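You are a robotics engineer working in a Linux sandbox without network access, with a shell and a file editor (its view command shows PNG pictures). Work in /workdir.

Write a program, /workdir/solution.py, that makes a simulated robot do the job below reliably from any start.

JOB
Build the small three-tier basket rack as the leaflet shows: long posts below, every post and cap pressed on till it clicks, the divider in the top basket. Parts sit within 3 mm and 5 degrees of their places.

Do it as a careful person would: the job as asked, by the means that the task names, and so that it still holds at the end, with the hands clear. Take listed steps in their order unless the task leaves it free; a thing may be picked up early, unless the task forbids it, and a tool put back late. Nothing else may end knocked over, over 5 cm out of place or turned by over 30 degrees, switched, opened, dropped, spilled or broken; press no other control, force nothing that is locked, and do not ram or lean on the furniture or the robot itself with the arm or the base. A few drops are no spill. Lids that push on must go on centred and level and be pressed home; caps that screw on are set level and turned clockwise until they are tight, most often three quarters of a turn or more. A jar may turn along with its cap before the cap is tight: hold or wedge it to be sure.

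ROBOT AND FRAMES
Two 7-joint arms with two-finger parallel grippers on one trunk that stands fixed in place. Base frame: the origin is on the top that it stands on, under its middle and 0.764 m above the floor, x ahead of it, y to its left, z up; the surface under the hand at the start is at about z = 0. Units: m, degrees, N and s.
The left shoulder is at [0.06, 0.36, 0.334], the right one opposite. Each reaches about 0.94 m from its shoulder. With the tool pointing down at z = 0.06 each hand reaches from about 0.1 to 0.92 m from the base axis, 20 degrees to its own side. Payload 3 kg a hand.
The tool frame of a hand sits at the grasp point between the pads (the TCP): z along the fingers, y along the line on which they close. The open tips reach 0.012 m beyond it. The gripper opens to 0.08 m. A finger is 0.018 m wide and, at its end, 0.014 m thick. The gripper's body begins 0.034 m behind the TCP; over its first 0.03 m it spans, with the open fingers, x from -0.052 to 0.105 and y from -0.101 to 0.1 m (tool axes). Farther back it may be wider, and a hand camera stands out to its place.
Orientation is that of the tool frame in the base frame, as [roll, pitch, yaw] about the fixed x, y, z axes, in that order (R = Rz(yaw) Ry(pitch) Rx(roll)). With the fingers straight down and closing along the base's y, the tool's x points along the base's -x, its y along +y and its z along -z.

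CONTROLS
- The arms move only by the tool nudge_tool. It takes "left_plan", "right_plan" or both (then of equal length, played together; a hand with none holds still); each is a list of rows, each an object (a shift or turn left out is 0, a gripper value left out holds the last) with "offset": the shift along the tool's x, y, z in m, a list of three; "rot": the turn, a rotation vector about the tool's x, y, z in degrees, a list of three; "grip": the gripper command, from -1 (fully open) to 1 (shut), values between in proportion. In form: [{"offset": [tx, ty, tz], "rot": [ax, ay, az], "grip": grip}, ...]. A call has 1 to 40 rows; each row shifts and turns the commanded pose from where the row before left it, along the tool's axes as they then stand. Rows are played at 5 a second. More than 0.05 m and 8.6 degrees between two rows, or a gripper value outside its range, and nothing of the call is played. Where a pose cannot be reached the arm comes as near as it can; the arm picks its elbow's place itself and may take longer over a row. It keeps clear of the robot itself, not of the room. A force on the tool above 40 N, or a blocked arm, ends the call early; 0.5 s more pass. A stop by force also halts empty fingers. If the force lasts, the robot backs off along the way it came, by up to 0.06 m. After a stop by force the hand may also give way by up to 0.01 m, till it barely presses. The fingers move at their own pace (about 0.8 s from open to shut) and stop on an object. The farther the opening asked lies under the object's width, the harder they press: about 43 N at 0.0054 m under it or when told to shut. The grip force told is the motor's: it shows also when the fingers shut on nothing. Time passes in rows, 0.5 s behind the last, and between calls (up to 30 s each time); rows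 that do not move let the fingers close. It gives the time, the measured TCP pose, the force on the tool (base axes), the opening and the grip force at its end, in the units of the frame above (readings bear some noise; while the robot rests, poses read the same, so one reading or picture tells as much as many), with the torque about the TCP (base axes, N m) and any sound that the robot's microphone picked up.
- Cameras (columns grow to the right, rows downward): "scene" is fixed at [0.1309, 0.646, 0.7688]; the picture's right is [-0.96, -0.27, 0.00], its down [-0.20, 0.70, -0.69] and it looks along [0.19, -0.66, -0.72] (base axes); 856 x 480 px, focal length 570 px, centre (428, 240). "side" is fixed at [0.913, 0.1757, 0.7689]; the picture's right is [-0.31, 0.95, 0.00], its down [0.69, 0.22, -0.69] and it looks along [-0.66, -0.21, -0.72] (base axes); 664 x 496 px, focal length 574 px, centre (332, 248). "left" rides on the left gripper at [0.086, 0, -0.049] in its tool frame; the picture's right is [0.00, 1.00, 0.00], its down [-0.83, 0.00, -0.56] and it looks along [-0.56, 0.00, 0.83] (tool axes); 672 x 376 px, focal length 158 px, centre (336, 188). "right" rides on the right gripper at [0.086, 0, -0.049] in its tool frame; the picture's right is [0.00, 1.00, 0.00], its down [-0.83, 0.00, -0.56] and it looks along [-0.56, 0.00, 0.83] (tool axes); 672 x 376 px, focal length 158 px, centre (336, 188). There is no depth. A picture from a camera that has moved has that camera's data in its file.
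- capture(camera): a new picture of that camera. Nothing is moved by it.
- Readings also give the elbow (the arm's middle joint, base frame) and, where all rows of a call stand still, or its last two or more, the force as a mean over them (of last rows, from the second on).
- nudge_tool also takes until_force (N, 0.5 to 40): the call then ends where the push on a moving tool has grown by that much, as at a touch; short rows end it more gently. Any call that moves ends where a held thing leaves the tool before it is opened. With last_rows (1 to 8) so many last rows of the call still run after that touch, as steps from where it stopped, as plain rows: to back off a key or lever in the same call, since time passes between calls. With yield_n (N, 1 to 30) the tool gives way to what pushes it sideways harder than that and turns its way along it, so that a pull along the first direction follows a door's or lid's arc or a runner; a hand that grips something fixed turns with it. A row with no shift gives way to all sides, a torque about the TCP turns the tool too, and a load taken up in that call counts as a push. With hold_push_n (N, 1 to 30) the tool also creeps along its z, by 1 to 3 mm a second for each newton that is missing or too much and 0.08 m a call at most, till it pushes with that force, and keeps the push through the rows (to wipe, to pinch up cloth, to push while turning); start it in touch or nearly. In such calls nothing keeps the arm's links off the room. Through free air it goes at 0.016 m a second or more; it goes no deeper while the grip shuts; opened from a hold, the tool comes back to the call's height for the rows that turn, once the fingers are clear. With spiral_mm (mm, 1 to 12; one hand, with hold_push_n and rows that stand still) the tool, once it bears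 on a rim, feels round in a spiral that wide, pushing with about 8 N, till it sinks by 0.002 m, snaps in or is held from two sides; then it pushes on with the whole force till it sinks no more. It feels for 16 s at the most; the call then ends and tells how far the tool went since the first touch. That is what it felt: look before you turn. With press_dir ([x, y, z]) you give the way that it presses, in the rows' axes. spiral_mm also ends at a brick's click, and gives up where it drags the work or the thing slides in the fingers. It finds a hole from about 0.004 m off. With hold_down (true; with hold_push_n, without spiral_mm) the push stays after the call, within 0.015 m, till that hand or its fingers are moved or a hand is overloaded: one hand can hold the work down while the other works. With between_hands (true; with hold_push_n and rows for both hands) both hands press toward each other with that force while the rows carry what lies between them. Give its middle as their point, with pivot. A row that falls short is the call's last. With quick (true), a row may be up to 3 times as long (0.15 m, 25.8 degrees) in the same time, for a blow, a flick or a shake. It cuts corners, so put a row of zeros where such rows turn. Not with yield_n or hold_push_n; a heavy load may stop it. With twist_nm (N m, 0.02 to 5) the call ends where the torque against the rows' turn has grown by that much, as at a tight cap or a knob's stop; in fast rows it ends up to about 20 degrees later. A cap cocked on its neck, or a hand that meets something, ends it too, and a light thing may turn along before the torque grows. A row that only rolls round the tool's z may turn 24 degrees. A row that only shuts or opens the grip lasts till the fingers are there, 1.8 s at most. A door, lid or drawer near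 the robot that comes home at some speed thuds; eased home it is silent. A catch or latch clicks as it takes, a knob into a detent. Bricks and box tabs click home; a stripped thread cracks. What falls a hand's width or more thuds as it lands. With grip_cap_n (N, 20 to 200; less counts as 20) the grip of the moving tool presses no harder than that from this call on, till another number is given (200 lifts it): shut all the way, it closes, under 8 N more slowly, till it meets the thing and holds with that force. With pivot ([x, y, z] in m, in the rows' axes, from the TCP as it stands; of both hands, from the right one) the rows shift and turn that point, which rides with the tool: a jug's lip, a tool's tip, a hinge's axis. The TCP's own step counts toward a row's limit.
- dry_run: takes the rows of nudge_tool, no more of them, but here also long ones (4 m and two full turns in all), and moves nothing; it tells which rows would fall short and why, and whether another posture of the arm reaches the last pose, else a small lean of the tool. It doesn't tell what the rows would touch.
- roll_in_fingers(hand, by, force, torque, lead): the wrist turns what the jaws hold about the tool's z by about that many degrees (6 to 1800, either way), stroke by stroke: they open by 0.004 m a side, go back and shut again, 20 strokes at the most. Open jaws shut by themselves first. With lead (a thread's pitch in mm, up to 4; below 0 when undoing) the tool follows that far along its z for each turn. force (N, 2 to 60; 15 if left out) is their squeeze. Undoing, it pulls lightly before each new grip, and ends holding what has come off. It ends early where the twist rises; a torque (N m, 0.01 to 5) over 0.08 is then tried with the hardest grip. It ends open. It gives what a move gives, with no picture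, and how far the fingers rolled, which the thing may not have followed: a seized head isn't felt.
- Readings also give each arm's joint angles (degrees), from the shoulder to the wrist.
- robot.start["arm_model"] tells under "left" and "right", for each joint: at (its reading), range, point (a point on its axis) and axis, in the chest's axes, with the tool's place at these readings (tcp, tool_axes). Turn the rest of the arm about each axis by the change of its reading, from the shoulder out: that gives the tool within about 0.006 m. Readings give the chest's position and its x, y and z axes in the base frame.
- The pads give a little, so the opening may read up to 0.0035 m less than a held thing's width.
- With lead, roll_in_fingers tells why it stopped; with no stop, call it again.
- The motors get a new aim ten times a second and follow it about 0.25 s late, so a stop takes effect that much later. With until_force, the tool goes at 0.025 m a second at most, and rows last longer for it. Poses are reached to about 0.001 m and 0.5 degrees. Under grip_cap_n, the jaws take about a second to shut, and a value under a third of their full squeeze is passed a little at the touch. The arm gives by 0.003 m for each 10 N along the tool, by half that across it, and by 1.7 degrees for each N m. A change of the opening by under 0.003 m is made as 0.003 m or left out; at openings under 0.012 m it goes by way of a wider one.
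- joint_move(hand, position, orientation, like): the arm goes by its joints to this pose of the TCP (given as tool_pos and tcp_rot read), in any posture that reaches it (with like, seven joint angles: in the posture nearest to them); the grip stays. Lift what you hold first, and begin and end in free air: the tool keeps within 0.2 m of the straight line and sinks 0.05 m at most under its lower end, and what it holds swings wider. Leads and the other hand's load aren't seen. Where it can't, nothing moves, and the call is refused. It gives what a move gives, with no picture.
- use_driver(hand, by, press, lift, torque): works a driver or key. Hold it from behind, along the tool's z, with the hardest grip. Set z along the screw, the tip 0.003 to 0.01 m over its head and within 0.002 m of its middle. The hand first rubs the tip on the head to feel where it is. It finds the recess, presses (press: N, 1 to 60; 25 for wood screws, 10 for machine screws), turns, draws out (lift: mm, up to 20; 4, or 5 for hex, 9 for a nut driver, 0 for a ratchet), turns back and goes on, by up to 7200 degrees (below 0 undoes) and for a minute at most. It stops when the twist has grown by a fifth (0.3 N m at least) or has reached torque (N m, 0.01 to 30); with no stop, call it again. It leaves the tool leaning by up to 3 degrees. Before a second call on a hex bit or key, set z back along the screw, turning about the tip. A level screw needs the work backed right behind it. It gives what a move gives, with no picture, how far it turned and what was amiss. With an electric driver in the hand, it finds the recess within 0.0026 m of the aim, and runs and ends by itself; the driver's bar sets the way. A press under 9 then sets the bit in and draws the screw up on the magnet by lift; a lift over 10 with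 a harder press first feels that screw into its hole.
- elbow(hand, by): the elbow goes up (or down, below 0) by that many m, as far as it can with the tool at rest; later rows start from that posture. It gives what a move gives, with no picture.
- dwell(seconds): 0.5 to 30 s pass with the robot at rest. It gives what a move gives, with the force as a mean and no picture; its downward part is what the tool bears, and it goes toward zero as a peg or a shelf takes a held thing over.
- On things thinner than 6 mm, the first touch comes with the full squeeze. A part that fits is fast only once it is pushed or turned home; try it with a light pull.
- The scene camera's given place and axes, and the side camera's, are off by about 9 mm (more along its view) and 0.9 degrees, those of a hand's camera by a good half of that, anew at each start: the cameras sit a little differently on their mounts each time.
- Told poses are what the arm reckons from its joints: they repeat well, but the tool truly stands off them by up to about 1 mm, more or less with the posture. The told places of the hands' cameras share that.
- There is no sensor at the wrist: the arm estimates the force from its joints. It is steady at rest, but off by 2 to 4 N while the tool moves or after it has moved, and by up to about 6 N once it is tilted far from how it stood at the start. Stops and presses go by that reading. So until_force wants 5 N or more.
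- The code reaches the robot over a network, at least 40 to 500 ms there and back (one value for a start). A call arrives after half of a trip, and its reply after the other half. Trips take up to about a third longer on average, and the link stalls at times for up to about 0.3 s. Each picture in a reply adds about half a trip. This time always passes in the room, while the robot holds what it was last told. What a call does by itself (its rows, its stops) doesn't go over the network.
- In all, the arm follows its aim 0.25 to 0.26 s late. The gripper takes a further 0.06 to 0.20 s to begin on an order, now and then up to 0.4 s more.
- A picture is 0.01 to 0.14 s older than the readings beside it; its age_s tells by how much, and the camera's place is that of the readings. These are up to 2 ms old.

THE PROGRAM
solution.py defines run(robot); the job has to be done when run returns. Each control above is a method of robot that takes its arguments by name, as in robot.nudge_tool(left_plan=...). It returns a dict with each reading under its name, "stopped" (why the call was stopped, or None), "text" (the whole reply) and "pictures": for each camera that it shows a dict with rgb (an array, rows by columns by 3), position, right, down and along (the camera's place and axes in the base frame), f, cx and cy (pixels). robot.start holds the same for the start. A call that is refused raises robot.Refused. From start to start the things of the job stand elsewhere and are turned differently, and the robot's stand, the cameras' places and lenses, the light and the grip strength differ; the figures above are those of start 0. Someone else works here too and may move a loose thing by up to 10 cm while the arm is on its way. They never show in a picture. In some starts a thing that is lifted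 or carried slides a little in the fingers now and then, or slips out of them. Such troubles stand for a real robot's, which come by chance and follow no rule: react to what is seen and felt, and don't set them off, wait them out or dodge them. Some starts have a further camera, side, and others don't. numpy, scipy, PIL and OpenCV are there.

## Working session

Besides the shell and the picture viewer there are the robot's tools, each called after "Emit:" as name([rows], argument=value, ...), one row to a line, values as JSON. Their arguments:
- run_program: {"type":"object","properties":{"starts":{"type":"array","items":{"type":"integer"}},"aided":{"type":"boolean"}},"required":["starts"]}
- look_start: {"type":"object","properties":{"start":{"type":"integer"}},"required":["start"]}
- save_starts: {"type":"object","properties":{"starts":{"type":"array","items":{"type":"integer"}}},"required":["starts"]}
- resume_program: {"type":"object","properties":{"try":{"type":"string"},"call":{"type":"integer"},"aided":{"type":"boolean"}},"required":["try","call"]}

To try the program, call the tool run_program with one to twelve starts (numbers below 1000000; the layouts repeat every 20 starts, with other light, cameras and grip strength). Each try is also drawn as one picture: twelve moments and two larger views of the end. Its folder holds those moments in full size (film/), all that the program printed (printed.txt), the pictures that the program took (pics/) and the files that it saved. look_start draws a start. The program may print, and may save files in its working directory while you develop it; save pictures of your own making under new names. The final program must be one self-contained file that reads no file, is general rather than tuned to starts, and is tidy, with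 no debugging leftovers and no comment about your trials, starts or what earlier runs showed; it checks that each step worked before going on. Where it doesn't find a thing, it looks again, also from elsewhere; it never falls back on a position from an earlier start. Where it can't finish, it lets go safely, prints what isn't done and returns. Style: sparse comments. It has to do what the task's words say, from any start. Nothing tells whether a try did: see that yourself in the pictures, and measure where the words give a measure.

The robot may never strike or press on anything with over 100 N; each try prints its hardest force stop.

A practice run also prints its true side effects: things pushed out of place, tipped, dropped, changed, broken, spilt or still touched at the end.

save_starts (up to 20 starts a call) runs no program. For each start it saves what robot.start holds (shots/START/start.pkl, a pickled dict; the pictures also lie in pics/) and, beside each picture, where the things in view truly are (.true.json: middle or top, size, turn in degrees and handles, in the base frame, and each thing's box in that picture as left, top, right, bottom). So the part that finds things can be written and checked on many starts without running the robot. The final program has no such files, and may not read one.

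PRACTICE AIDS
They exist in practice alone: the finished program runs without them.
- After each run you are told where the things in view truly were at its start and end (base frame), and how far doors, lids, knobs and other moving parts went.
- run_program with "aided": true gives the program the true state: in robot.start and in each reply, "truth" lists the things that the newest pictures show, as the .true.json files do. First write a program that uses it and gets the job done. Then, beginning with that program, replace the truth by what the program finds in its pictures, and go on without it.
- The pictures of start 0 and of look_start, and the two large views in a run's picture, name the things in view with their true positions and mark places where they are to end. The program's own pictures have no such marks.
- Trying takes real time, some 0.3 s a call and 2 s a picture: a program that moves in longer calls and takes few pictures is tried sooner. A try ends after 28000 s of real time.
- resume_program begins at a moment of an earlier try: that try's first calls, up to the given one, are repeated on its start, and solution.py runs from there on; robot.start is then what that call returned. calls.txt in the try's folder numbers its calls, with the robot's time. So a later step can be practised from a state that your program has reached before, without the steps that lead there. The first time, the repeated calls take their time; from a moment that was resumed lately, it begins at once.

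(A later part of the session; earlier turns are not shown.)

```bash
cd /workdir; cat src/d_arm.py src/e_plan.py
```

```text
class Arm:
    def __init__(self, link, name):
        self.link, self.name = link, name
        self.side = 1 if name == 'left' else -1
        self.camera = Camera()
        start = link.reply
        model = start['arm_model'][name]
        chest = pose(start['chest position'], np.array(start['chest axes']).T)
        self.zero, self.range = np.array(model['at']), np.array(model['range'])
        # The robot stops short of a straight elbow.
        self.range[3, 0] = 24
        self.points, self.axes = apply(chest, model['point']), unit(np.array(model['axis']) @ chest[:3, :3].T)
        self.tip = chest @ pose(model['tcp'], np.array(model['tool_axes']).T)
        self.bias = np.zeros(3)
        self.aim = self.T

    def reading(self, key):
        return self.link.reply[f'{self.name}_{key}']

    @property
    def T(self):
        return pose(self.bias + self.reading('tool_pos'), turn('xyz', self.reading('tcp_rot')))

    @property
    def joints(self):
        return np.array(self.reading('joint angles'))

    @property
    def opening(self):
        return self.reading('gripper_width')

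    @property
    def push(self):
        return self.reading('ft_force')[2]

    def forward(self, q):
        """Joint points, joint axes and tool poses for many postures at once."""
        R, p = np.tile(np.eye(3), (len(q), 1, 1)), np.zeros((len(q), 3))
        points, axes = [], []
        for point, axis, angle in zip(self.points, self.axes, np.radians(q - self.zero).T):
            points.append(R @ point + p)
            axes.append(R @ axis)
            R = R @ Rotation.from_rotvec(angle[:, None] * axis).as_matrix()
            p = points[-1] - R @ point
        return np.stack(points, 1), np.stack(axes, 1), R @ self.tip[:3, 3] + p, R @ self.tip[:3, :3]

    def solve(self, poses, seed=None):
        """Elbow-up postures for many tool poses, the joints' points and axes, and the room (degrees) to the stops."""
        poses = np.asarray(poses)
        q = np.tile([0.0, -10.0, 0.0, 135.0, 0.0, 55.0, 0.0], (len(poses), 1))
        outward = poses[:, :3, 3] - 0.2 * poses[:, :3, 2] - self.points[0]
        bearing = np.degrees(np.arctan2(outward[:, 1], outward[:, 0]))
        q[:, 0], q[:, 2] = -self.side * 0.75 * bearing, -self.side * 0.25 * bearing
        yaw = np.degrees(np.arctan2(-poses[:, 0, 1], poses[:, 1, 1]))
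        middle = self.range[6].mean()
        q[:, 6] = (self.side * (yaw - bearing) - middle + 180) % 360 - 180 + middle
        if seed is not None:
            q[:] = seed
        for _ in range(12):
            points, axes, p, R = self.forward(q)
            error = np.c_[poses[:, :3, 3] - p,
                          0.3 * Rotation.from_matrix(poses[:, :3, :3] @ R.transpose(0, 2, 1)).as_rotvec()]
            J = np.concatenate([np.cross(axes, p[:, None] - points), 0.3 * axes], 2)
            step = J @ np.linalg.solve(J.transpose(0, 2, 1) @ J + 1e-4 * np.eye(6), error[..., None])
            q += np.clip(np.degrees(step[..., 0]), -20, 20)
        room = np.minimum(q - self.range[:, 0], self.range[:, 1] - q).min(1)
        return q, points, axes, np.where(np.linalg.norm(error, axis=1) < 0.002, room, -90.0)

    def balls(self, joints, axes):
        """The middles of balls that cover the wrist and the forearm, whose end juts out to the inner side."""
        wrist, back, inward = joints[:, 4], joints[:, 3] - joints[:, 4], -self.side * axes[:, 5]
        heel = joints[:, 6] + axes[:, 6] * ((wrist - joints[:, 6]) * axes[:, 6]).sum(1, keepdims=True)
        forearm = [(0, 0), (0, 0.04), (0, 0.08), (0.18, 0.065), (0.18, 0.02), (0.36, 0.035), (0.55, 0), (0.75, 0), (1, 0)]
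        return np.stack([wrist + back * s + inward * d for s, d in forearm]
                        + [(wrist + heel) / 2, heel, (heel + joints[:, 6]) / 2, joints[:, 6]], 1)

    def skin(self, T):
        """Points on the hand, the wrist and the forearm, with the tool at T."""
        ball = np.array(lathe([(0.06 * np.cos(a), 0.06 * np.sin(a)) for a in np.linspace(-1.3, 1.3, 7)], sides=14))
        hand = np.vstack([Solid(box(*b), 0.01).edges[:, 0] for b in HAND])
        return np.vstack([apply(T, hand)] + [ball + middle for middle in self.balls(*self.solve([T])[1:3])[0]])

    def between(self, A, B):
        """Tool poses from A to B, turning about the vertical the way that the wrist allows."""
        twist = Rotation.from_matrix(B[:3, :3] @ A[:3, :3].T).as_quat()
        yaw = (np.degrees(2 * np.arctan2(twist[2], twist[3])) + 180) % 360 - 180
        if abs(yaw) > 20:
            q = self.solve([A, B])[0]
            wanted = self.side * (q[1] - q[0]) @ np.array([-1, 0, -1, 0, 0, 0, 1])
            yaw += 360 * round((wanted - yaw) / 360)
        rest = Rotation.from_matrix(turn('z', -yaw) @ B[:3, :3] @ A[:3, :3].T).as_rotvec()
        shift = B[:3, 3] - A[:3, 3]
        n = int(max(np.linalg.norm(shift) / 0.035, (abs(yaw) + np.degrees(np.linalg.norm(rest))) / 8)) + 1
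        return [pose(A[:3, 3] + shift * s, turn('z', yaw * s) @ Rotation.from_rotvec(rest * s).as_matrix() @ A[:3, :3])
                for s in np.arange(1, n + 1) / n]

    def rows(self, poses):
        rows = []
        for A, B in zip([self.aim] + poses, poses):
            step = inverse(A) @ B
            rows.append({'offset': step[:3, 3].tolist(),
                         'rot': Rotation.from_matrix(step[:3, :3]).as_rotvec(degrees=True).tolist()})
        return rows

    def play(self, poses, opening=None, **options):
        """Runs through the poses; False where the arm was stopped."""
        start = self.aim
        for i in range(0, len(poses), 40):
            rows = self.rows(poses[i:i + 40])
            if opening is not None:
                rows[0]['grip'] = float(np.clip(1 - opening / 0.04, -1, 1))
            reply = self.link.call('nudge_tool', **{f'{self.name}_plan': rows}, **options)
            self.aim = poses[i:i + 40][-1]
            if 'leant on' in reply['text'] and poses[-1][2, 3] <= start[2, 3]:
                self.aim = self.T
                raise Trouble(f'the {self.name} arm touched something')
            if reply['stopped']:
                self.aim = self.T
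                return False
        return True

    def line(self, goal, step=0.035, **options):
        error = difference(goal, self.aim)
        n = int(max(np.linalg.norm(error[:3]) / step, np.degrees(np.linalg.norm(error[3:])) / 8)) + 1
        return self.play([displaced(self.aim, error * s) for s in np.arange(1, n + 1) / n], **options)

    def move(self, goal, **options):
        """Moves straight through free air."""
        if not self.play(self.between(self.aim, goal) + [goal], **options):
            raise Trouble(f'{self.name} arm: {self.link.reply["stopped"]}')
        error = difference(goal, self.T)
        if np.linalg.norm(error[:3]) > 0.003 or np.linalg.norm(error[3:]) > 0.02:
            self.aim = self.T
            if np.linalg.norm(error[:3]) > 0.015 or np.linalg.norm(error[3:]) > 0.1 or not self.line(goal):
                raise Trouble(f'the {self.name} arm falls short')

    def cross(self, goal, **options):
        """A long move, in stages; the elbow wanders on the way and is brought back after each."""
        poses = self.between(self.aim, goal)
        changes = abs(np.diff(self.solve([self.aim] + poses)[0][:, :6], axis=0)).max(1)
        effort = np.cumsum(np.clip(changes / 40, 1 / 14, 0.5))
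        for end in np.linspace(0, effort[-1], int(effort[-1]) + 2)[1:]:
            self.move(poses[np.searchsorted(effort, end)], **options)
            self.take_posture(self.solve([self.T])[0][0])

    def take_posture(self, joints):
        """Swings the elbow to where the plans expect it, if the robot finds a way there."""
        if abs(joints - self.joints).max() > 8:
            try:
                reply = self.link.call('joint_move', hand=self.name, position=list(self.reading('tool_pos')),
                                       orientation=list(self.reading('tcp_rot')), like=list(map(float, joints)))
            except self.link.robot.Refused:
                return
            self.aim = self.T
            if reply['stopped']:
                raise Trouble(f'{self.name} arm: {reply["stopped"]}')

    def settle(self, goal, within):
        """Steers to the goal, making up for the joints' friction."""
        free = self.push
        for gain in (1.0, 1.0, 0.8, 0.6, 0.8, 0.6, 0.8):
            error = difference(goal, self.T)
            if np.linalg.norm(error * (1, 1, 0.4, 0.05, 0.05, 0.05)) < within:
                break
            if not self.line(displaced(self.aim, error * gain), step=0.015) or self.push > free + 8:
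                raise Trouble(f'the {self.name} hand met something')

    def sink(self, depth, force, step=0.004):
        """Goes straight down till it meets that force; False if it does."""
        return self.line(raised(self.aim, -depth), step=step, until_force=force)

    def descend(self, z):
        """Goes straight down to that height; False if something is in the way, felt twice."""
        return self.sink(self.aim[2, 3] - z, 9) or self.sink(self.aim[2, 3] - z, 6, step=0.002)

    def rise(self, height, step=0.012):
        goal = raised(self.aim, height)
        if not any(self.line(goal, step=step) for _ in range(3)):
            raise Trouble(f'the {self.name} hand is caught')

    def ease(self):
        """Takes the push off without leaving the spot."""
        self.line(displaced(self.aim, difference(self.T, self.aim) * 0.9), step=0.02)

    def press(self, most, travel):
        """Pushes straight down, harder and harder, till there is a click; False if none comes."""
        start, clicks = self.T, self.link.clicks
        while self.link.clicks == clicks and self.push < most and self.T[2, 3] > start[2, 3] - travel:
            # The arm gives sideways under load, which would tip the rack.
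            steady = displaced(self.aim, difference(start, self.T) * (1, 1, 0, 1, 1, 1))
            if not self.line(raised(steady, -0.0014 if self.push < most - 8 else -0.0008)):
                break
        return self.link.clicks > clicks

    def grip(self, opening):
        return self.play([self.aim], opening)

    def look(self):
        """Takes a picture, and from then on reckons the tool's place as the camera does."""
        view = View(self.link.robot.capture(camera=self.name)['pictures'][self.name], self.camera, self.opening)
        change = view.tool[:3, 3] - self.T[:3, 3]
        self.bias, self.aim = self.bias + change, shifted(self.aim, change)
        return view


class Link:
    """The robot, its latest readings, and the clicks it has heard."""

    def __init__(self, robot):
        self.robot, self.reply, self.clicks = robot, robot.start, 0

    def call(self, control, **arguments):
        self.reply = getattr(self.robot, control)(**arguments)
        self.clicks += any(line.startswith('heard') and ('snap' in line or 'click' in line)
                           for line in self.reply['text'].splitlines())
        return self.reply


OPENING = {'long post': 0.032, 'short post': 0.032, 'cap': 0.027, 'basket': 0.038, 'divider': 0.016}
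PITCHES = (-25, -12, 0, 15, 30, 45)
EASY, TIGHT = 2.3, 3.0
OVER_LOOSE = 0.125

Grasp = namedtuple('Grasp', 'T opening drawback')
Move = namedtuple('Move', 'cost grasp arm part spot', defaults=[None])


def places():
    """The leaflet's steps: each kind with its places, as seen from the footed basket."""
    steps, z = [], 0.0
    for post in ('long post', 'short post'):
        steps.append((post, [pose((*c, z)) for c in CORNERS]))
        z += LENGTH[post] - SPIGOT + BOSS
        steps.append(('basket', [pose((0, 0, z))]))
    steps.append(('cap', [pose((*c, z)) for c in CORNERS]))
    return steps + [('divider', [pose((0, 0, z - BASKET_HEIGHT + FLOOR), turn('z', 90))])]


def spins(kind):
    """The turns about its own axis that leave a part as it was."""
    return [pose(rotation=turn('z', yaw)) for yaw in range(0, 360, 10 if kind in ROUND else 180)]


def grasps(part, light=False):
    """Tool poses in the part's axes, each with its drawback. Light ones serve only to put it elsewhere."""
    if part.fallen:
        return fallen_grasps(part, light)
    kind, pitches = part.kind, (0, -10, 10, -20, 20, -30, 30, -45, 45, -60, 60)
    if kind == 'basket':
        # The pads take a wall under the rim's lip; the middle of the long walls bears the divider's guides.
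        walls = [(0, -0.025, 0.061), (0, 0.025, 0.061), (90, 0, 0.0933)]
        found = [(pose(rotation=turn('z', side)) @ pose((x, y, 0), turn('x', -WALL_SLOPE))
                  @ pose(UP * -(0.0163 + abs(pitch) / 6000), pointing(yaw, pitch)), abs(pitch) / 10 + side / 200)
                 for (side, x, y), yaw, pitch in product(walls, (0, 180), (0, 15, -8))]
    elif kind == 'divider':
        found = [(pose((x, 0, 0.052 - abs(x) / 2.5), pointing(0, pitch)), abs(x) * 30 + abs(pitch) / 30)
                 for x in (0, -0.03, 0.03) for pitch in range(-40, 41, 5)]
    elif kind == 'cap':
        ways = product((0.0025, 0.006, 0.009), pitches[:7], (0, -12, 12)) if light else product([0.0025], pitches, [0])
        found = [(pose((0, 0, tips + overreach(pitch)), pointing(0, pitch, roll)),
                  abs(pitch) / 20 + abs(roll) / 8 + (tips - 0.0025) * 100) for tips, pitch, roll in ways]
    else:
        found = [(pose((0, 0, LENGTH[kind] - 0.028), pointing(0, pitch)), abs(pitch) / 20) for pitch in pitches]
    return [Grasp(T, OPENING[kind], drawback) for T, drawback in found]


def stations(part):
    """Points on the axis of a post's or cap's thick part."""
    heights = (0.011, 0.015) if part.kind == 'cap' else np.linspace(0.01, LENGTH[part.kind] - SPIGOT - 0.008, 4)
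    return apply(part.T, np.outer(heights, UP))


def fallen_grasps(part, light):
    """Grasps from above on a post or cap that lies. The hand has to turn onto its side to set it on the rack."""
    radius, ahead = RADIUS[part.kind], np.degrees(np.arctan2(part.T[1, 2], part.T[0, 2]))
    skews = range(0, 180, 15) if part.kind == 'cap' else (0, -20, 20, -40, 40, -55, 55)
    depths, found = [(0.0015, 0), (radius - 0.0025, 0), (radius - 0.0025, -9), (radius - 0.0025, 9)], []
    for station, (tips, roll), skew, side, pitch in product(stations(part), depths, skews, (0, 180), PITCHES):
        place = station + UP * (overreach(pitch) + tips - radius)
        T = inverse(part.T) @ pose(place, pointing(ahead + skew + side, pitch, roll))
        skin, held = apply(inverse(T), part.shape.skin), held_as(part.kind, T)
        sets = abs(skew) <= (0 if part.kind == 'cap' else 40) and held[2, 2] < 0.55 and apply(held, TIPS)[:, 2].min() > 0.0012
        if (light or sets) and gap_to_boxes(skin, HAND) > 0.002:
            half = abs(skin[abs(skin[:, 0]) < 0.011, 1]).max()
            drawback = abs(T[2, 1]) + (tips - 0.0015) * 100 + abs(roll) / 30
            drawback += 0.6 + max(0.6 * held[2, 2], 2 * held[2, 2]) + 0.8 * (held[2, 0] < 0) if sets else 3
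< truncated lines 288-368 >
...1, 0.012), (HAND, 0.003, 0.02)] + ([([load], 0.0, 0.01)] if load else [])
        cost = np.zeros(len(poses))
        for boxes, least, ample in pieces:
            corners = np.vstack([box(*b) for b in boxes]) @ poses[:, :3, :3].transpose(0, 2, 1) + poses[:, None, :3, 3]
            height, around = self.board.headroom(corners)
            cost += pinch(height.min(1) - spare, least, 2 * least + 1e-4) + pinch(around.min(1) - spare, least, ample)
        for i in np.flatnonzero(np.isfinite(cost)):
            local = apply(inverse(poses[i]), self.points)
            for boxes, least, ample in pieces:
                low, high = np.min(boxes, (0, 1)) - ample - spare, np.max(boxes, (0, 1)) + ample + spare
                near = local[((local > low) & (local < high)).all(1)]
                cost[i] += pinch(gap_to_boxes(near, boxes) - spare, least, ample)
        return cost

    def strain(self, arm, poses, opening, load=None, spare=0.0):
        """How tight each tool pose is, for room and for reach; inf where it will not do."""
        poses = np.asarray(poses)
        cost = self.hand_strain(poses, opening, load, spare)
        open_ = np.isfinite(cost)
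        if open_.any():
            cost[open_] += self.arm_strain(arm, poses[open_], spare)
        return cost

    def easiest(self, arm, poses, opening, extra=0.0, spare=0.0):
        """The easiest of the poses that the tool can come straight down to: (strain, index)."""
        poses = np.asarray(poses)
        extra = np.zeros(len(poses)) + extra
        for T in self.shunned:
            near = np.linalg.norm(poses[:, :3, 3] - T[:3, 3], axis=1) < 0.02
            extra += 1.5 * (near & ((poses[:, :3, :3] * T[:3, :3]).sum((1, 2)) > 2.75))
        cost, checked = self.strain(arm, poses, opening, spare=spare) + extra, set()
        while np.isfinite(cost.min()) and cost.argmin() not in checked:
            i = cost.argmin()
            shaft = [raised(poses[i], h) for h in np.arange(0, max(0.28 - poses[i][2, 3], 0.05), 0.02)]
            cost[i] = self.strain(arm, shaft, opening, spare=spare).max() + extra[i]
            checked.add(i)
        return cost.min(), cost.argmin()


class World:
    """What is known of the parts, and the moves that this allows."""

    def __init__(self, arms):
        self.arms, self.board = arms, None
        self.rack, self.loose, self.to_do, self.shunned, self.holders = [], [], places(), [], []

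    @property
    def parts(self):
        return self.rack + self.loose

    def missing(self):
        return list((Counter(KIT) - Counter(p.kind for p in self.parts)).elements())

    def note_holders(self):
        """The posts and the divider come on little holders, which stay on the board."""
        for part in self.loose:
            if 'post' in part.kind or part.kind == 'divider':
                skin = part.shape.skin
                self.holders.append(apply(part.T, skin[skin[:, 2] < 0.004]) + UP * 0.006)

    def clearance(self):
        """The height above which nothing can be that has been moved or has fallen."""
        return max(p.span[1] for p in self.rack) + 0.1 if self.rack and 'basket' in self.missing() else OVER_LOOSE

    def room(self, without=None, steps=0, more=()):
        """The room as it is, or as it will be so many steps on."""
        built = [Part(kind, self.rack[0].T @ T) for kind, Ts in self.to_do[:steps] for T in Ts if kind != 'cap']
        kinds = [kind for kind, _ in self.to_do]
        gone = set(kinds[:steps]) - set(kinds[steps:])
        parts = [p for p in self.parts if p is not without and p.kind not in gone]
        return Room(self.board, built + parts, [*more, *self.holders], self.shunned)

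    @staticmethod
    def take(room, arm, part, choices):
        """The easiest of these grasps, in any spin."""
        turns, moves = [np.eye(4)] if part.fallen else spins(part.kind), [Move(np.inf, None, arm, part)]
        for opening in sorted({g.opening for g in choices}):
            turned = [g._replace(T=spin @ g.T) for g in choices if g.opening == opening for spin in turns]
            cost, i = room.easiest(arm, [part.T @ g.T for g in turned], opening, [g.drawback for g in turned])
            moves.append(Move(cost, turned[i], arm, part))
        return min(moves, key=lambda m: m.cost)

    def reach(self, room, part, choices):
        """The easiest of these grasps, for either arm."""
        return min((self.take(room, arm, part, choices) for arm in self.arms), key=lambda m: m.cost)

    def put(self, room, arm, kind, targets, grasp, spare=0.0):
        """The easiest way to bring a part so held to one of the targets: (strain, target's index, spin)."""
        choices = list(product(range(len(targets)), spins(kind)))
        poses = np.array([targets[k] @ spin @ grasp for k, spin in choices])
        # The camera sees most of the rack from outside it.
        outward = unit((poses[:, :3, 3] - self.rack[0].middle) * (1, 1, 0))
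        lens = unit(poses[:, :3, :3] @ CAMERA[:3, 3] * (1, 1, 0))
        cost, i = room.easiest(arm, poses, OPENING[kind], 0.2 * (1 - (lens * outward).sum(1)), spare)
        return (cost, *choices[i])

    def mounting_move(self, parts, last_arm):
        """The easiest way to bring one of these parts to an open place of the present step."""
        kind, slots = self.to_do[0]
        targets, moves = [self.rack[0].T @ T for T in slots], []
        for part in [p for p in parts if p.kind == kind]:
            room, choices = self.room(part), sorted(grasps(part), key=lambda g: g.drawback)
            for arm, choice in product(self.arms, choices):
                # What stands close to the rack only gets harder to reach, so it goes first.
                bias = 0.4 * (arm is not last_arm) + 8 * np.linalg.norm((part.middle - self.rack[0].middle)[:2])
                if bias + choice.drawback < min([m.cost for m in moves], default=np.inf):
                    move = self.take(room, arm, part, [choice])
                    if bias + move.cost < min([m.cost for m in moves], default=np.inf):
                        more = self.put(room, arm, kind, targets, held_as(kind, move.grasp.T))[0]
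                        moves.append(move._replace(cost=bias + move.cost + more))
        return min((m for m in moves if np.isfinite(m.cost)), key=lambda m: m.cost, default=None)

    def touch(self, arm, part, more=()):
        """The easiest way to set shut fingertips on a post or cap of the rack: (strain, tool pose)."""
        top, leans = apply(part.T, (0, 0, LENGTH[part.kind])), (0, -10, 10, -20, 20)
        poses = np.array([pose(top - 0.012 * R[:, 2], R) for R in
                          (pointing(*angles) for angles in product(range(0, 360, 20), leans, leans))])
        outward = unit((top - self.rack[0].middle) * (1, 1, 0))
        drawback = (np.arccos(np.minimum(-poses[:, 2, 2], 1)) / 0.3) ** 2 + 0.6 * (1 - poses[:, :3, 0] @ outward)
        cost, i = self.room(part, more=more).easiest(arm, poses, 0.0, drawback)
        return cost, poses[i]

    def touch_both(self, pair):
        """The easiest way to have a hand on each of two parts: (arm, part, tool pose) for each."""
        ways = []
        for (first, second), (one, other) in product((self.arms, self.arms[::-1]), (pair, pair[::-1])):
            if (one.middle[1] - other.middle[1]) * first.side > -0.03:
                cost, A = self.touch(first, one)
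                more, B = self.touch(second, other, [first.skin(A)])
                ways.append((cost + more, [(first, one, A), (second, other, B)]))
        cost, way = min(ways, key=lambda w: w[0])
        return way if np.isfinite(cost) else None

    def horizon(self, kind):
        """In how many steps a part that is put down has to be taken again, and whether a light grasp will do then."""
        steps = [k for k, _ in self.to_do].index(kind)
        # There is most free board for the caps, and the rack is still low, just before the short posts go on.
        return (steps - 2, True) if kind == 'cap' and steps > 2 else (steps, False)

    def strays(self):
        """The loose posts and caps that are in a basket, or lie and are either wanted now or out of reach."""
        def stuck(part):
            return not np.isfinite(self.reach(self.room(part), part, grasps(part, light=True)).cost)

        return [part for part in self.loose if part.kind in ROUND and (
            any(p.covers(part.middle) for p in self.parts) or part.fallen and (part.kind == self.to_do[0][0] or stuck(part)))]

    def freeing_move(self, parts):
        """A move that brings one of these posts or caps further into the open."""
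        for part in parts:
            room, choices = self.room(part), grasps(part, light=True)
            move = self.reach(room, part, choices)
            if np.isfinite(move.cost):
                spot = self.free_spot(move.arm, part, move.grasp.T)[1]
                if spot is not None:
                    return move._replace(spot=spot)
                choices = [g for g in choices if g.drawback < move.grasp.drawback - 1]
            move = self.dragging_move(room, part, choices)
            if move:
                return move
        return None

    def slides(self, room, part):
        """The shifts by which a post or cap can slide without meeting anything, the shortest first."""
        skin, found = apply(part.T, part.shape.skin), []
        gap, ground = min(room.tree.query(skin)[0].min() - 0.0005, 0.003), self.board.ground(skin).max()
        ways = [unit(part.T[:3, 2] * (s, s, 0)) for s in (1, -1)]
        for way in ways if part.fallen else [turn('z', yaw)[:, 0] for yaw in range(0, 360, 30)]:
            for distance in np.arange(0.02, 0.21, 0.02):
                swept = np.vstack([skin + way * (distance - back) for back in (0, 0.007, 0.014)])
                level = self.board.ground(swept).max() <= ground <= self.board.ground(part.middle + way * distance)
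                if not level or room.tree.query(swept)[0].min() < gap:
                    break
                found.append(way * distance)
        return sorted(found, key=np.linalg.norm)

    def dragging_move(self, room, part, wanted):
        """A move that slides a post or cap under the fingertips to where one of the wanted grasps has room."""
        choices = touches(part)
        poses = np.array([part.T @ g.T for g in choices])
        extras = [room.strain(arm, poses, 0.0) + [g.drawback for g in choices] for arm in self.arms]
        for shift in self.slides(room, part) if wanted and np.isfinite(extras).any() else ():
            moved = Part(part.kind, shifted(part.T, shift))
            then = self.reach(room, moved, wanted)
            if not np.isfinite(then.cost) or then.cost > then.grasp.drawback + 2:
                continue
            for arm, extra in zip(self.arms, np.array(extras)):
                for s in np.linspace(0, 1, int(np.linalg.norm(shift) / 0.015) + 2)[1:]:
                    open_ = np.isfinite(extra)
                    extra[open_] += room.strain(arm, pose(shift * s) @ poses[open_], 0.0) / 4 if open_.any() else 0
                cost, i = room.easiest(arm, poses, 0.0, extra)
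                if np.isfinite(cost):
                    return Move(cost, choices[i], arm, part, moved.T)
        return None

    def clearing_move(self):
        """A move that takes a cap away from where the growing rack would shut it in."""
        ways, last = [], len(self.to_do) - 2
        for cap in [p for p in self.loose if p.kind == 'cap' and last > 0 and p.cleared_at != last]:
            steps, light = self.horizon('cap')
            in_the_end = self.reach(self.room(cap, last), cap, grasps(cap)).cost
            if in_the_end > EASY:
                move = self.reach(self.room(cap), cap, grasps(cap, light=True))
                later = self.reach(self.room(cap, steps), cap, grasps(cap, light)).cost if light else in_the_end
                if np.isfinite(move.cost) and (not light or later > max(move.cost + 0.7, TIGHT)):
                    ways.append((move, later))
        for move, later in sorted(ways, key=lambda w: w[0].cost):
            more, spot = self.free_spot(move.arm, move.part, move.grasp.T)
            move.part.cleared_at = last
            if more + 0.3 < later:
                return move._replace(spot=spot)
        return None

    def free_spot(self, arm, part, grasp):
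        """Where on the board a part can be put now and be taken again when its turn comes: (strain, pose)."""
        held, best = held_as(part.kind, grasp), (np.inf, None)
        turned, (steps, light) = rest(part.kind, held), self.horizon(part.kind)
        now, later = self.room(part), self.room(part, steps)
        choices = [g for g in grasps(Part(part.kind, pose(rotation=turned)), light) if g.drawback < 1.2]
        cells = GRID[::10, ::10].reshape(-1, 3) + UP * BOARD_Z
        free = (self.board.margin(cells) > 0.018) & (cKDTree(now.points[:, :2]).query(cells[:, :2])[0] > 0.026)
        cells = cells[free & ~np.any([p.covers(cells) for p in self.parts if p is not part], axis=0)]
        away = np.minimum(np.linalg.norm(cells - self.rack[0].middle, axis=1), 0.27)
        inside = np.minimum(self.board.margin(cells), 0.045)
        for rank, cell in enumerate(cells[np.argsort(np.linalg.norm(cells - part.middle, axis=1) - 6 * (away + inside))]):
            spots = self.fitting(now, part, cell, turned)
            cost, i = now.easiest(arm, [T @ held for T in spots], OPENING[part.kind]) if spots else (np.inf, 0)
            if cost < best[0]:
                again = self.reach(later, Part(part.kind, spots[i]), choices).cost
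                cost = max(cost, again + 2 * (again > EASY and not light))
                best = min(best, (cost, spots[i]), key=lambda b: b[0])
            if best[0] < 1.3 + rank / 80:
                break
        return best

    def fitting(self, room, part, cell, turned):
        """The poses over that spot of the board at which the part, so turned, stays clear of everything."""
        corners = part.shape.vertices @ turned.T
        half, middle = np.ptp(corners, axis=0) / 2, (corners.min(0) + corners.max(0)) / 2
        near = room.points[np.linalg.norm((room.points - cell)[:, :2], axis=1) < np.linalg.norm(half) + 0.02]
        frames = [pose(cell, turn('z', yaw)) for yaw in range(0, 360, 10)]
        return [F @ pose(UP * half[2] - middle, turned) for F in frames
                if self.board.margin(apply(F, box(-half, half))).min() > 0.004
                and gap_to_boxes(apply(inverse(F), near) * (1, 1, 0), [(-half, half)]) > 0.012]

    def attach(self, part, place):
        """Counts a part to the rack."""
        slots = self.to_do[0][1]
        slots.pop(np.argmin([apart(part.kind, place, T) for T in slots]))
        part.T = self.rack[0].T @ place
        self.loose.remove(part)
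        self.rack.append(part)

    def detach(self, part):
        self.to_do[0][1].append(inverse(self.rack[0].T) @ part.T)
        self.rack.remove(part)
```

```bash
cd /workdir; sed -n 66,152p src/e_plan.py
```

```text
        if (light or sets) and gap_to_boxes(skin, HAND) > 0.002:
            half = abs(skin[abs(skin[:, 0]) < 0.011, 1]).max()
            drawback = abs(T[2, 1]) + (tips - 0.0015) * 100 + abs(roll) / 30
            drawback += 0.6 + max(0.6 * held[2, 2], 2 * held[2, 2]) + 0.8 * (held[2, 0] < 0) if sets else 3
            found.append(Grasp(T, np.ceil(half / 0.002 + 2.2) * 0.004, drawback))
    return found


def touches(part):
    """Ways to set shut fingertips on a post or cap, to drag it."""
    crests = stations(part) + UP * RADIUS[part.kind] if part.fallen else [apply(part.T, UP * LENGTH[part.kind])]
    return [Grasp(inverse(part.T) @ pose(crest, pointing(yaw, pitch)) @ pose((0.009 * np.sign(pitch), 0, -0.012)),
                  0.0, abs(pitch) / 40) for crest, yaw, pitch in product(crests, range(0, 360, 15), PITCHES)]


def overreach(pitch):
    """How far the fingers of a leaning tool reach below its middle."""
    return 0.012 * np.cos(np.radians(pitch)) + 0.009 * abs(np.sin(np.radians(pitch)))


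def rest(kind, grasp):
    """How a part so held is turned when it is put down: standing, if the hand leaves room for that."""
    if kind not in ROUND or grasp[2, 2] < -0.45 and apply(grasp, np.vstack([HAND_CORNERS, TIPS]))[:, 2].min() > 0.0015:
        return np.eye(3)
    up = -unit(grasp[:3, 2] * (1, 1, 0))
    return np.array([UP, np.cross(up, UP), up])


def centred(kind, hold, grasp):
    """Where the shutting jaws bring a part that lies so in the tool's axes."""
    if kind in ROUND:
        axis = hold[:3, 2]
        touched = hold[:3, 3] - axis * (axis @ (hold[:3, 3] - UP * 0.004))
        swing = Rotation.align_vectors([axis * ((0, 1, 0) if kind == 'cap' and abs(axis[1]) > 0.75 else (1, 0, 1))], [axis])[0]
    else:
        touched, swing = (hold @ grasp)[:3, 3], Rotation.align_vectors([(0, 1, 0)], [(hold @ grasp)[:3, 1]])[0]
    return pose(touched * (1, 0, 1), swing.as_matrix()) @ pose(-touched) @ hold


def held_as(kind, grasp):
    return inverse(centred(kind, inverse(grasp), grasp))


def gap_to_boxes(points, boxes):
    low, high = np.array(boxes).transpose(1, 0, 2)[:, :, None]
    outside = np.maximum(np.maximum(low - points, points - high), 0)
    return np.sqrt((outside ** 2).sum(2).min(initial=1.0))


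def pinch(gap, least, ample):
    """0 with ample room, 1 with the least that will do, inf with less."""
    return np.where(gap < least, np.inf, np.clip((ample - gap) / (ample - least), 0, 1) ** 2)


def column(y):
    """Points round an arm's foot and shoulder, as far out as the other hand has to stay."""
    foot = lathe([(0.09, z) for z in np.arange(0.01, 0.24, 0.02)], sides=40)
    shoulder = np.array(lathe([(0.1, z) for z in np.arange(0.25, 0.46, 0.02)], sides=48)) * (1, 1.4, 1)
    return np.vstack([foot, shoulder]) + (0.06, y, 0)


COLUMNS = np.vstack([column(0.36), column(-0.36)])


class Room:
    """What an arm has to keep clear of: the parts, the board, what stands round it, and poses that have failed."""

    def __init__(self, board, parts, more=(), shunned=()):
        self.board, self.shunned = board, shunned
        points = np.vstack([apply(p.T, p.shape.skin) for p in parts] + [board.top[:1], *more])
        self.tree, self.points = cKDTree(points), np.vstack([points, COLUMNS[COLUMNS[:, 0] > 0.06]])

    def wrist_gap(self, balls):
        gaps = self.tree.query(balls, distance_upper_bound=0.12)[0]
        return np.minimum(gaps, self.board.headroom(balls)[1]).min(1) - 0.054

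    def arm_strain(self, arm, poses, spare=0.0, seed=None):
        q, joints, axes, room = arm.solve(poses, seed)
        gap = self.wrist_gap(arm.balls(joints, axes)) - 2 * spare
        # A wrist close over the shoulder, or an upper arm twisted far, has the arm swing wildly.
        stance = pinch(np.linalg.norm((joints[:, 4] - joints[:, 0])[:, :2], axis=1), 0.09, 0.14) + pinch(-abs(q[:, 2]), -75, -40)
        return pinch(room, 4, 30) + 2 * pinch(gap, 0.008, 0.045) + stance + ((q[:, 6] - arm.range[6].mean()) / 250) ** 2

    def hand_strain(self, poses, opening, load=None, spare=0.0):
        pieces = [(finger_boxes(opening), 0.001, 0.012), (HAND, 0.003, 0.02)] + ([([load], 0.0, 0.01)] if load else [])
        cost = np.zeros(len(poses))
        for boxes, least, ample in pieces:
```

```bash
cd /workdir; sed -n 1,290p src/f_job.py
```

```text
GRIPPED = {'long post': 0.0148, 'short post': 0.0148, 'cap': 0.0177, 'basket': 0.003, 'divider': 0.003}
ENTRY = {'long post': PEG, 'short post': SPIGOT - BOSS, 'cap': SPIGOT - BOSS, 'basket': SPIGOT, 'divider': 0.030}
SEARCH = [(0, 0), (0, 0), (1.2, 0), (-1.2, 0), (0, 1.0), (0, -1.0), (2.4, 0), (-2.4, 0)]
SEATED = {'long post': 0.005, 'short post': 0.005, 'cap': 0.005, 'basket': 0.0025, 'divider': 0.003}
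ATTEMPTS, SIDE_MOVES = 8, 10


class Job:
    def __init__(self, robot):
        self.link = Link(robot)
        self.world = World([Arm(self.link, 'left'), Arm(self.link, 'right')])
        self.arm = self.helper = self.held = self.hold = self.grasped = self.trying = None
        self.tours, self.side_moves, self.errand = 0, Counter(), False

    # Getting about

    def park(self, arm):
        rest = pose((0.40, 0.62 * arm.side, 0.5), pointing(30 * arm.side))
        way = self.route(arm, rest, arm.opening) if self.world.board else None
        arm.move(way[0] if way else raised(arm.aim, max(0.36 - arm.aim[2, 3], 0.001)))
        for goal in way[1:-2] if way else ():
            arm.cross(goal)
        arm.cross(rest)
        # With the shoulder square, the other hand can come closest to it.
        arm.take_posture(arm.solve([rest], arm.joints + arm.joints[0] * np.array([-1, 0, 1, 0, 0, 0, 0]))[0][0])

    def use(self, arm):
        """Makes this the working arm, with the other one out of the way."""
        for other in (self.helper, self.arm):
            if other not in (arm, None):
                self.park(other)
        self.arm, self.helper = arm, None

    def load(self):
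        """The box round the held part, in the tool's axes."""
        if self.held:
            corners = apply(self.hold, self.held.shape.vertices)
            return corners.min(0), corners.max(0)
        return None

    def route(self, arm, goal, opening):
        """Up, across and down to the goal, by the lowest way that has room; None if there is none."""
        start, load = arm.aim, self.load() if arm is self.arm else None
        room = self.world.room(self.held, more=[a.skin(a.T) for a in (self.arm, self.helper) if a not in (arm, None)])
        under = np.vstack([box(*b) for b in HAND + finger_boxes(opening) + [load] if b])
        step = difference(goal, start)
        if np.linalg.norm(step[:2]) < 0.012 and np.linalg.norm(step[3:]) < 0.15:
            return [goal]
        lowest = self.world.clearance() - min((under @ T[2, :3]).min() for T in (start, goal))
        middle = (start[:3, 3] + goal[:3, 3]) / 2
        # Near the arms' columns there may be no room to turn, so ways round by the open middle are tried too.
        detours = [[]] + [[pose((x, y, 0), T[:3, :3])] for x, y in ((0.38, middle[1]), (0.38, 0)) for T in (goal, start)]
        levels = np.arange(min(max(min(start[2, 3], goal[2, 3]), lowest), 0.55), 0.56, 0.025)

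        def lifted(T):
            poses = [raised(T, max(z - T[2, 3], 0)) for z in levels]
            highest = np.flatnonzero(arm.solve(poses)[3] > 6).max(initial=0)
            return [poses[min(i, highest)] for i in range(len(poses))]

        for stops in (list(stops) for detour in detours for stops in zip(*map(lifted, (start, *detour, goal)))):
            path = [T for A, B in zip(stops, stops[1:]) for T in arm.between(A, B)]
            if np.isfinite(room.strain(arm, path[:-1] or path, opening, load, 0.012)).all():
                return stops + [goal]
        return None

    def follow(self, way, opening=None):
        for i, goal in enumerate(way):
            if len(way) == 1 or np.linalg.norm(difference(goal, self.arm.aim)) > 0.002:
                (self.arm.cross if 0 < i < len(way) - 1 else self.arm.move)(goal, opening=opening)

    def travel(self, goal, opening=None):
        way = self.route(self.arm, goal, self.arm.opening if opening is None else opening)
        if way is None:
            raise Trouble(f'no free way for the {self.arm.name} arm')
        self.follow(way, opening)

    # Looking

    def look(self):
        """A picture of the scene. What is in the hand is measured in it first, and then left out."""
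        view, part = self.arm.look(), self.held
        if part:
            self.check_grip()
            part.T = view.tool @ self.grasped
            fit_held(view, part, self.world.parts)
            self.hold = inverse(view.tool) @ part.T
            view.free *= view.uncovered(part.hulls, 4)
        return view

    def look_from(self, poses):
        """A picture from the first of the poses that has room; none if none has."""
        opening = self.arm.opening if self.held else 0.08
        strains = self.world.room(self.held).strain(self.arm, poses, opening, self.load(), 0.015)
        for goal, strain in zip(poses, strains):
            way = self.route(self.arm, goal, opening) if strain < 4 and goal[2, 3] > self.world.clearance() else None
            if way:
                self.follow(way, None if self.held else opening)
                return [self.look()]
        return []

    def look_down(self, spot, yaw, pitch=0):
        return self.look_from([pose((*spot[:2], z + 0.08 * bool(self.held)), pointing(yaw, pitch))
                               for z in (0.18, 0.22, 0.27, 0.32, 0.37)])

    def tour(self, arm):
        """Pictures of the board's middle and of the end that is far from this arm; each tour sees it anew."""
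        self.use(arm)
        variant = (0, 1, -1)[self.tours // 2 % 3]
        self.tours += 1
        far, middle, near = apply(self.world.board.T, [(0.03 + 0.04 * variant, (0.03 * variant - 0.22) * arm.side, 0),
                                                       (0.02 + 0.04 * variant, 0, 0), (-0.03, 0, 0)])
        yaws = (np.array([30, -90, -210]) + 30 * variant) * arm.side
        stops = [(far, yaw) for yaw in yaws] + [(middle, yaw) for yaw in yaws[::-1]] + [(middle, 0, 30), (near, 0, -15)]
        return [view for stop in stops for view in self.look_down(*stop)]

    def first_survey(self):
        """Finds the board and the baskets, and calibrates both hand cameras on them."""
        world, views = self.world, []
        for arm in world.arms:
            self.park(arm)
        self.use(world.arms[0])
        for y in (0.2, 0.0, -0.2):
            self.arm.cross(pose((0.38, y, 0.38), pointing(0, 25)), opening=0.08)
            views.append(self.arm.look())
        learn_wood(self.arm.camera, views)
        world.board = Board(views)
        for arm in world.arms:
            seen = self.tour(arm)
            learn_wood(arm.camera, seen)
            views += seen
        spots = [T for T in basket_spots(views, 0.057) if world.board.margin(T[:3, 3]) > -0.03]
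        if len(spots) < 3:
            raise Trouble('not all baskets are in sight')
        baskets, cameras = [Part('basket', T) for T in spots[:3]], [arm.camera for arm in world.arms]
        fit([Body([b], (10, 10, 4, 0.5, 0.5, 5)) for b in baskets], views, baskets, (12, 12, 8, 8, 5, 5, 3, 2), cameras)
        baskets.sort(key=lambda b: -b.T[2, 3])
        baskets = [standing(kind, b.T) for kind, b in zip(('footed basket', 'basket', 'basket'), baskets)]
        fit([resting(b) for b in baskets], views, baskets, (3, 2, 2), cameras)
        if min(share(baskets, [v for v in views if v.camera is c], baskets) for c in cameras) < 0.55:
            raise Trouble('the hand cameras do not agree about the baskets')
        for view in views:
            view.grade()
        world.board = Board(views)
        world.board.find_leaflet(views, unhidden(views, baskets))
        world.rack, world.loose = baskets[:1], baskets[1:]
        world.loose += find_standing(views, world.board, world.parts, world.missing())
        world.note_holders()
        self.find(views)

    def track_rack(self, views, reaches=(5, 3, 2, 2), tilt=0.25):
        """Measures the rack's place; tells how well it shows there."""
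        rack = self.world.rack
        level = standing('footed basket', rack[0].T).T @ inverse(rack[0].T)
        for part in rack:
            part.T = level @ part.T
        fit([Body(rack, (4, 4, 0.5 + tilt, tilt, tilt, 2))], views, self.world.parts, reaches)
        return share(rack, views, self.world.parts)

    def refind_rack(self, views):
        """Measures the rack, and looks whether it has been moved if it shows badly; False if it is nowhere."""
        world, rack = self.world, self.world.rack
        top = max((p for p in rack if p.shape.pink), key=lambda p: p.T[2, 3])
        best = self.track_rack(views), [p.T for p in rack]
        shape, was = [inverse(top.T) @ p.T for p in rack], rack[0].T
        for spot, spin in product(basket_spots(views, top.T[2, 3]) if best[0] < 0.6 else (), spins('basket')):
            if not any(p.covers(spot[:3, 3]) for p in world.loose if p is not self.held):
                for part, T in zip(rack, shape):
                    part.T = spot @ spin @ T
                sure, moved = self.track_rack(views, reaches=(8, 5, 3, 2)), difference(rack[0].T, was)
                sure -= 0.3 * np.linalg.norm(moved[:2]) + 0.01 * abs(moved[5])
                if sure > max(best[0], 0.4):
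                    best = sure, [p.T for p in rack]
        for part, T in zip(rack, best[1]):
            part.T = T
        return best[0] > 0.35

    def update(self, views):
        """Measures the known parts anew and forgets those that are gone; False if the rack does not show."""
        world = self.world
        for part in [p for p in world.loose if p is not self.held]:
            close, part.cleared_at = nearest(views, part.middle, 8), None
            fit([resting(part)], close, world.parts, (4, 2, 2))
            if absent([part], close, world.parts, 0.4):
                world.loose.remove(part)
        if not self.refind_rack(views):
            return False
        for part in [p for p in world.rack if p.kind == world.to_do[0][0] and p.kind in ROUND and not p.clicked]:
            if absent([part], nearest(views, part.middle, 8), world.parts):
                world.detach(part)
        return True

    def find(self, views):
        """Finds the missing parts, and counts to the rack any that sits in an open place."""
        world, known = self.world, len(self.world.loose)
        world.loose += find_standing(views, world.board, world.parts, world.missing())
        world.loose += find_fallen(views, world.board, world.parts, world.missing())
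        for part in world.loose[known:]:
            self.sight(part, views)
            self.adopt(part)

    def sight(self, part, views):
        """Settles how a part lies, from these pictures and the earlier ones of it."""
        part.sightings = nearest(part.sightings + views, part.middle, 6)
        if part.kind == 'cap':
            right_way_up(part, part.sightings, self.world.parts)
        bed(part, part.sightings, self.world.parts)

    def adopt(self, part):
        kind, slots = self.world.to_do[0]
        for place in [T @ spin for T in slots for spin in spins(kind)] if part.kind == kind else ():
            if apart(kind, self.world.rack[0].T @ place, part.T) < SEATED[kind]:
                self.world.attach(part, place)
                return True
        return False

    def look_round(self):
        """Pictures from three sides of the spot under the hand."""
        board = self.world.board.T
        here = apply(board, np.clip(apply(inverse(board), self.arm.T[:3, 3]), (-0.03, -0.25, 0), (0.05, 0.25, 0)))
        return [view for yaw in (30, -90, -210) for view in self.look_down(here, yaw * self.arm.side)]

    def survey(self):
        """Looks round from where the hand is, and all over if something is missing."""
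        world = self.world
        if not world.rack:
            return self.first_survey()
        views = self.look_round()
        rack_shows = self.update(views)
        if rack_shows and world.missing() and not self.held:
            self.find(views)
        if (not rack_shows or world.missing()) and not self.held:
            views += [view for arm in sorted(world.arms, key=lambda a: a is not self.arm) for view in self.tour(arm)]
            self.update(views)
            self.find(views)
            if not self.update(views):
                raise Trouble('the rack is not to be found')

    # Taking and setting

    def approach(self, move):
        """Brings the fingers over a part and measures it from there; returns the tool's goal."""
        arm, part, world = move.arm, move.part, self.world
        self.use(arm)
        for _ in range(3):
            goal, was = part.T @ move.grasp.T, part.T
            self.trying = goal
            self.travel(raised(goal, part.span[1] + 0.026 - goal[2, 3]), move.grasp.opening)
            view = arm.look()
            fit([resting(part)], [view], world.parts, (6, 4, 2, 2))
            if absent([part], [view], world.parts):
                raise Trouble(f'the {part.kind} is no longer where it was')
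            if part.kind == 'cap' and (part.fallen or part.sightings):
                self.recheck(part, view)
            if apart(part.kind, part.T, was) < 0.005:
                break
        arm.take_posture(arm.solve([arm.T])[0][0])
        return part.T @ move.grasp.T

    def recheck(self, cap, view):
        """Makes sure from close by that a cap has its foot where it seemed to."""
        twin = Part('cap', cap.T)
        right_way_up(twin, [view] + cap.sightings[:3], [p for p in self.world.parts if p is not cap])
        if twin.T[:3, 2] @ cap.T[:3, 2] < 0.8:
            cap.T, self.trying = twin.T, None
            self.sight(cap, [view])
            raise Trouble('the cap lies otherwise than it seemed')

    def take(self, move):
        arm, part, goal = move.arm, move.part, self.approach(move)
        arm.settle(raised(goal, arm.T[2, 3] - goal[2, 3] - 0.008), 0.0008)
        if not arm.descend(goal[2, 3] + arm.aim[2, 3] - arm.T[2, 3]):
            raise Trouble(f'the fingers met something at the {part.kind}')
        arm.settle(goal, 0.0008)
        arm.grip(0)
        hold = centred(part.kind, inverse(arm.T) @ part.T, move.grasp.T)
        excess = arm.opening - GRIPPED[part.kind]
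        if not -min(0.003, GRIPPED[part.kind] / 2) < excess < (0.01 if self.errand and part.fallen else 0.002):
            arm.grip(move.grasp.opening)
            raise Trouble(f'the fingers did not shut on the {part.kind} as they should')
        self.held, self.hold, self.grasped, part.sightings = part, hold, hold, []
        arm.rise(0.03)
        self.check_grip()

    def gripped(self):
        return self.arm.opening > GRIPPED[self.held.kind] / 2

    def check_grip(self):
        if not self.gripped():
            raise Trouble(f'the {self.held.kind} has left the fingers')
```

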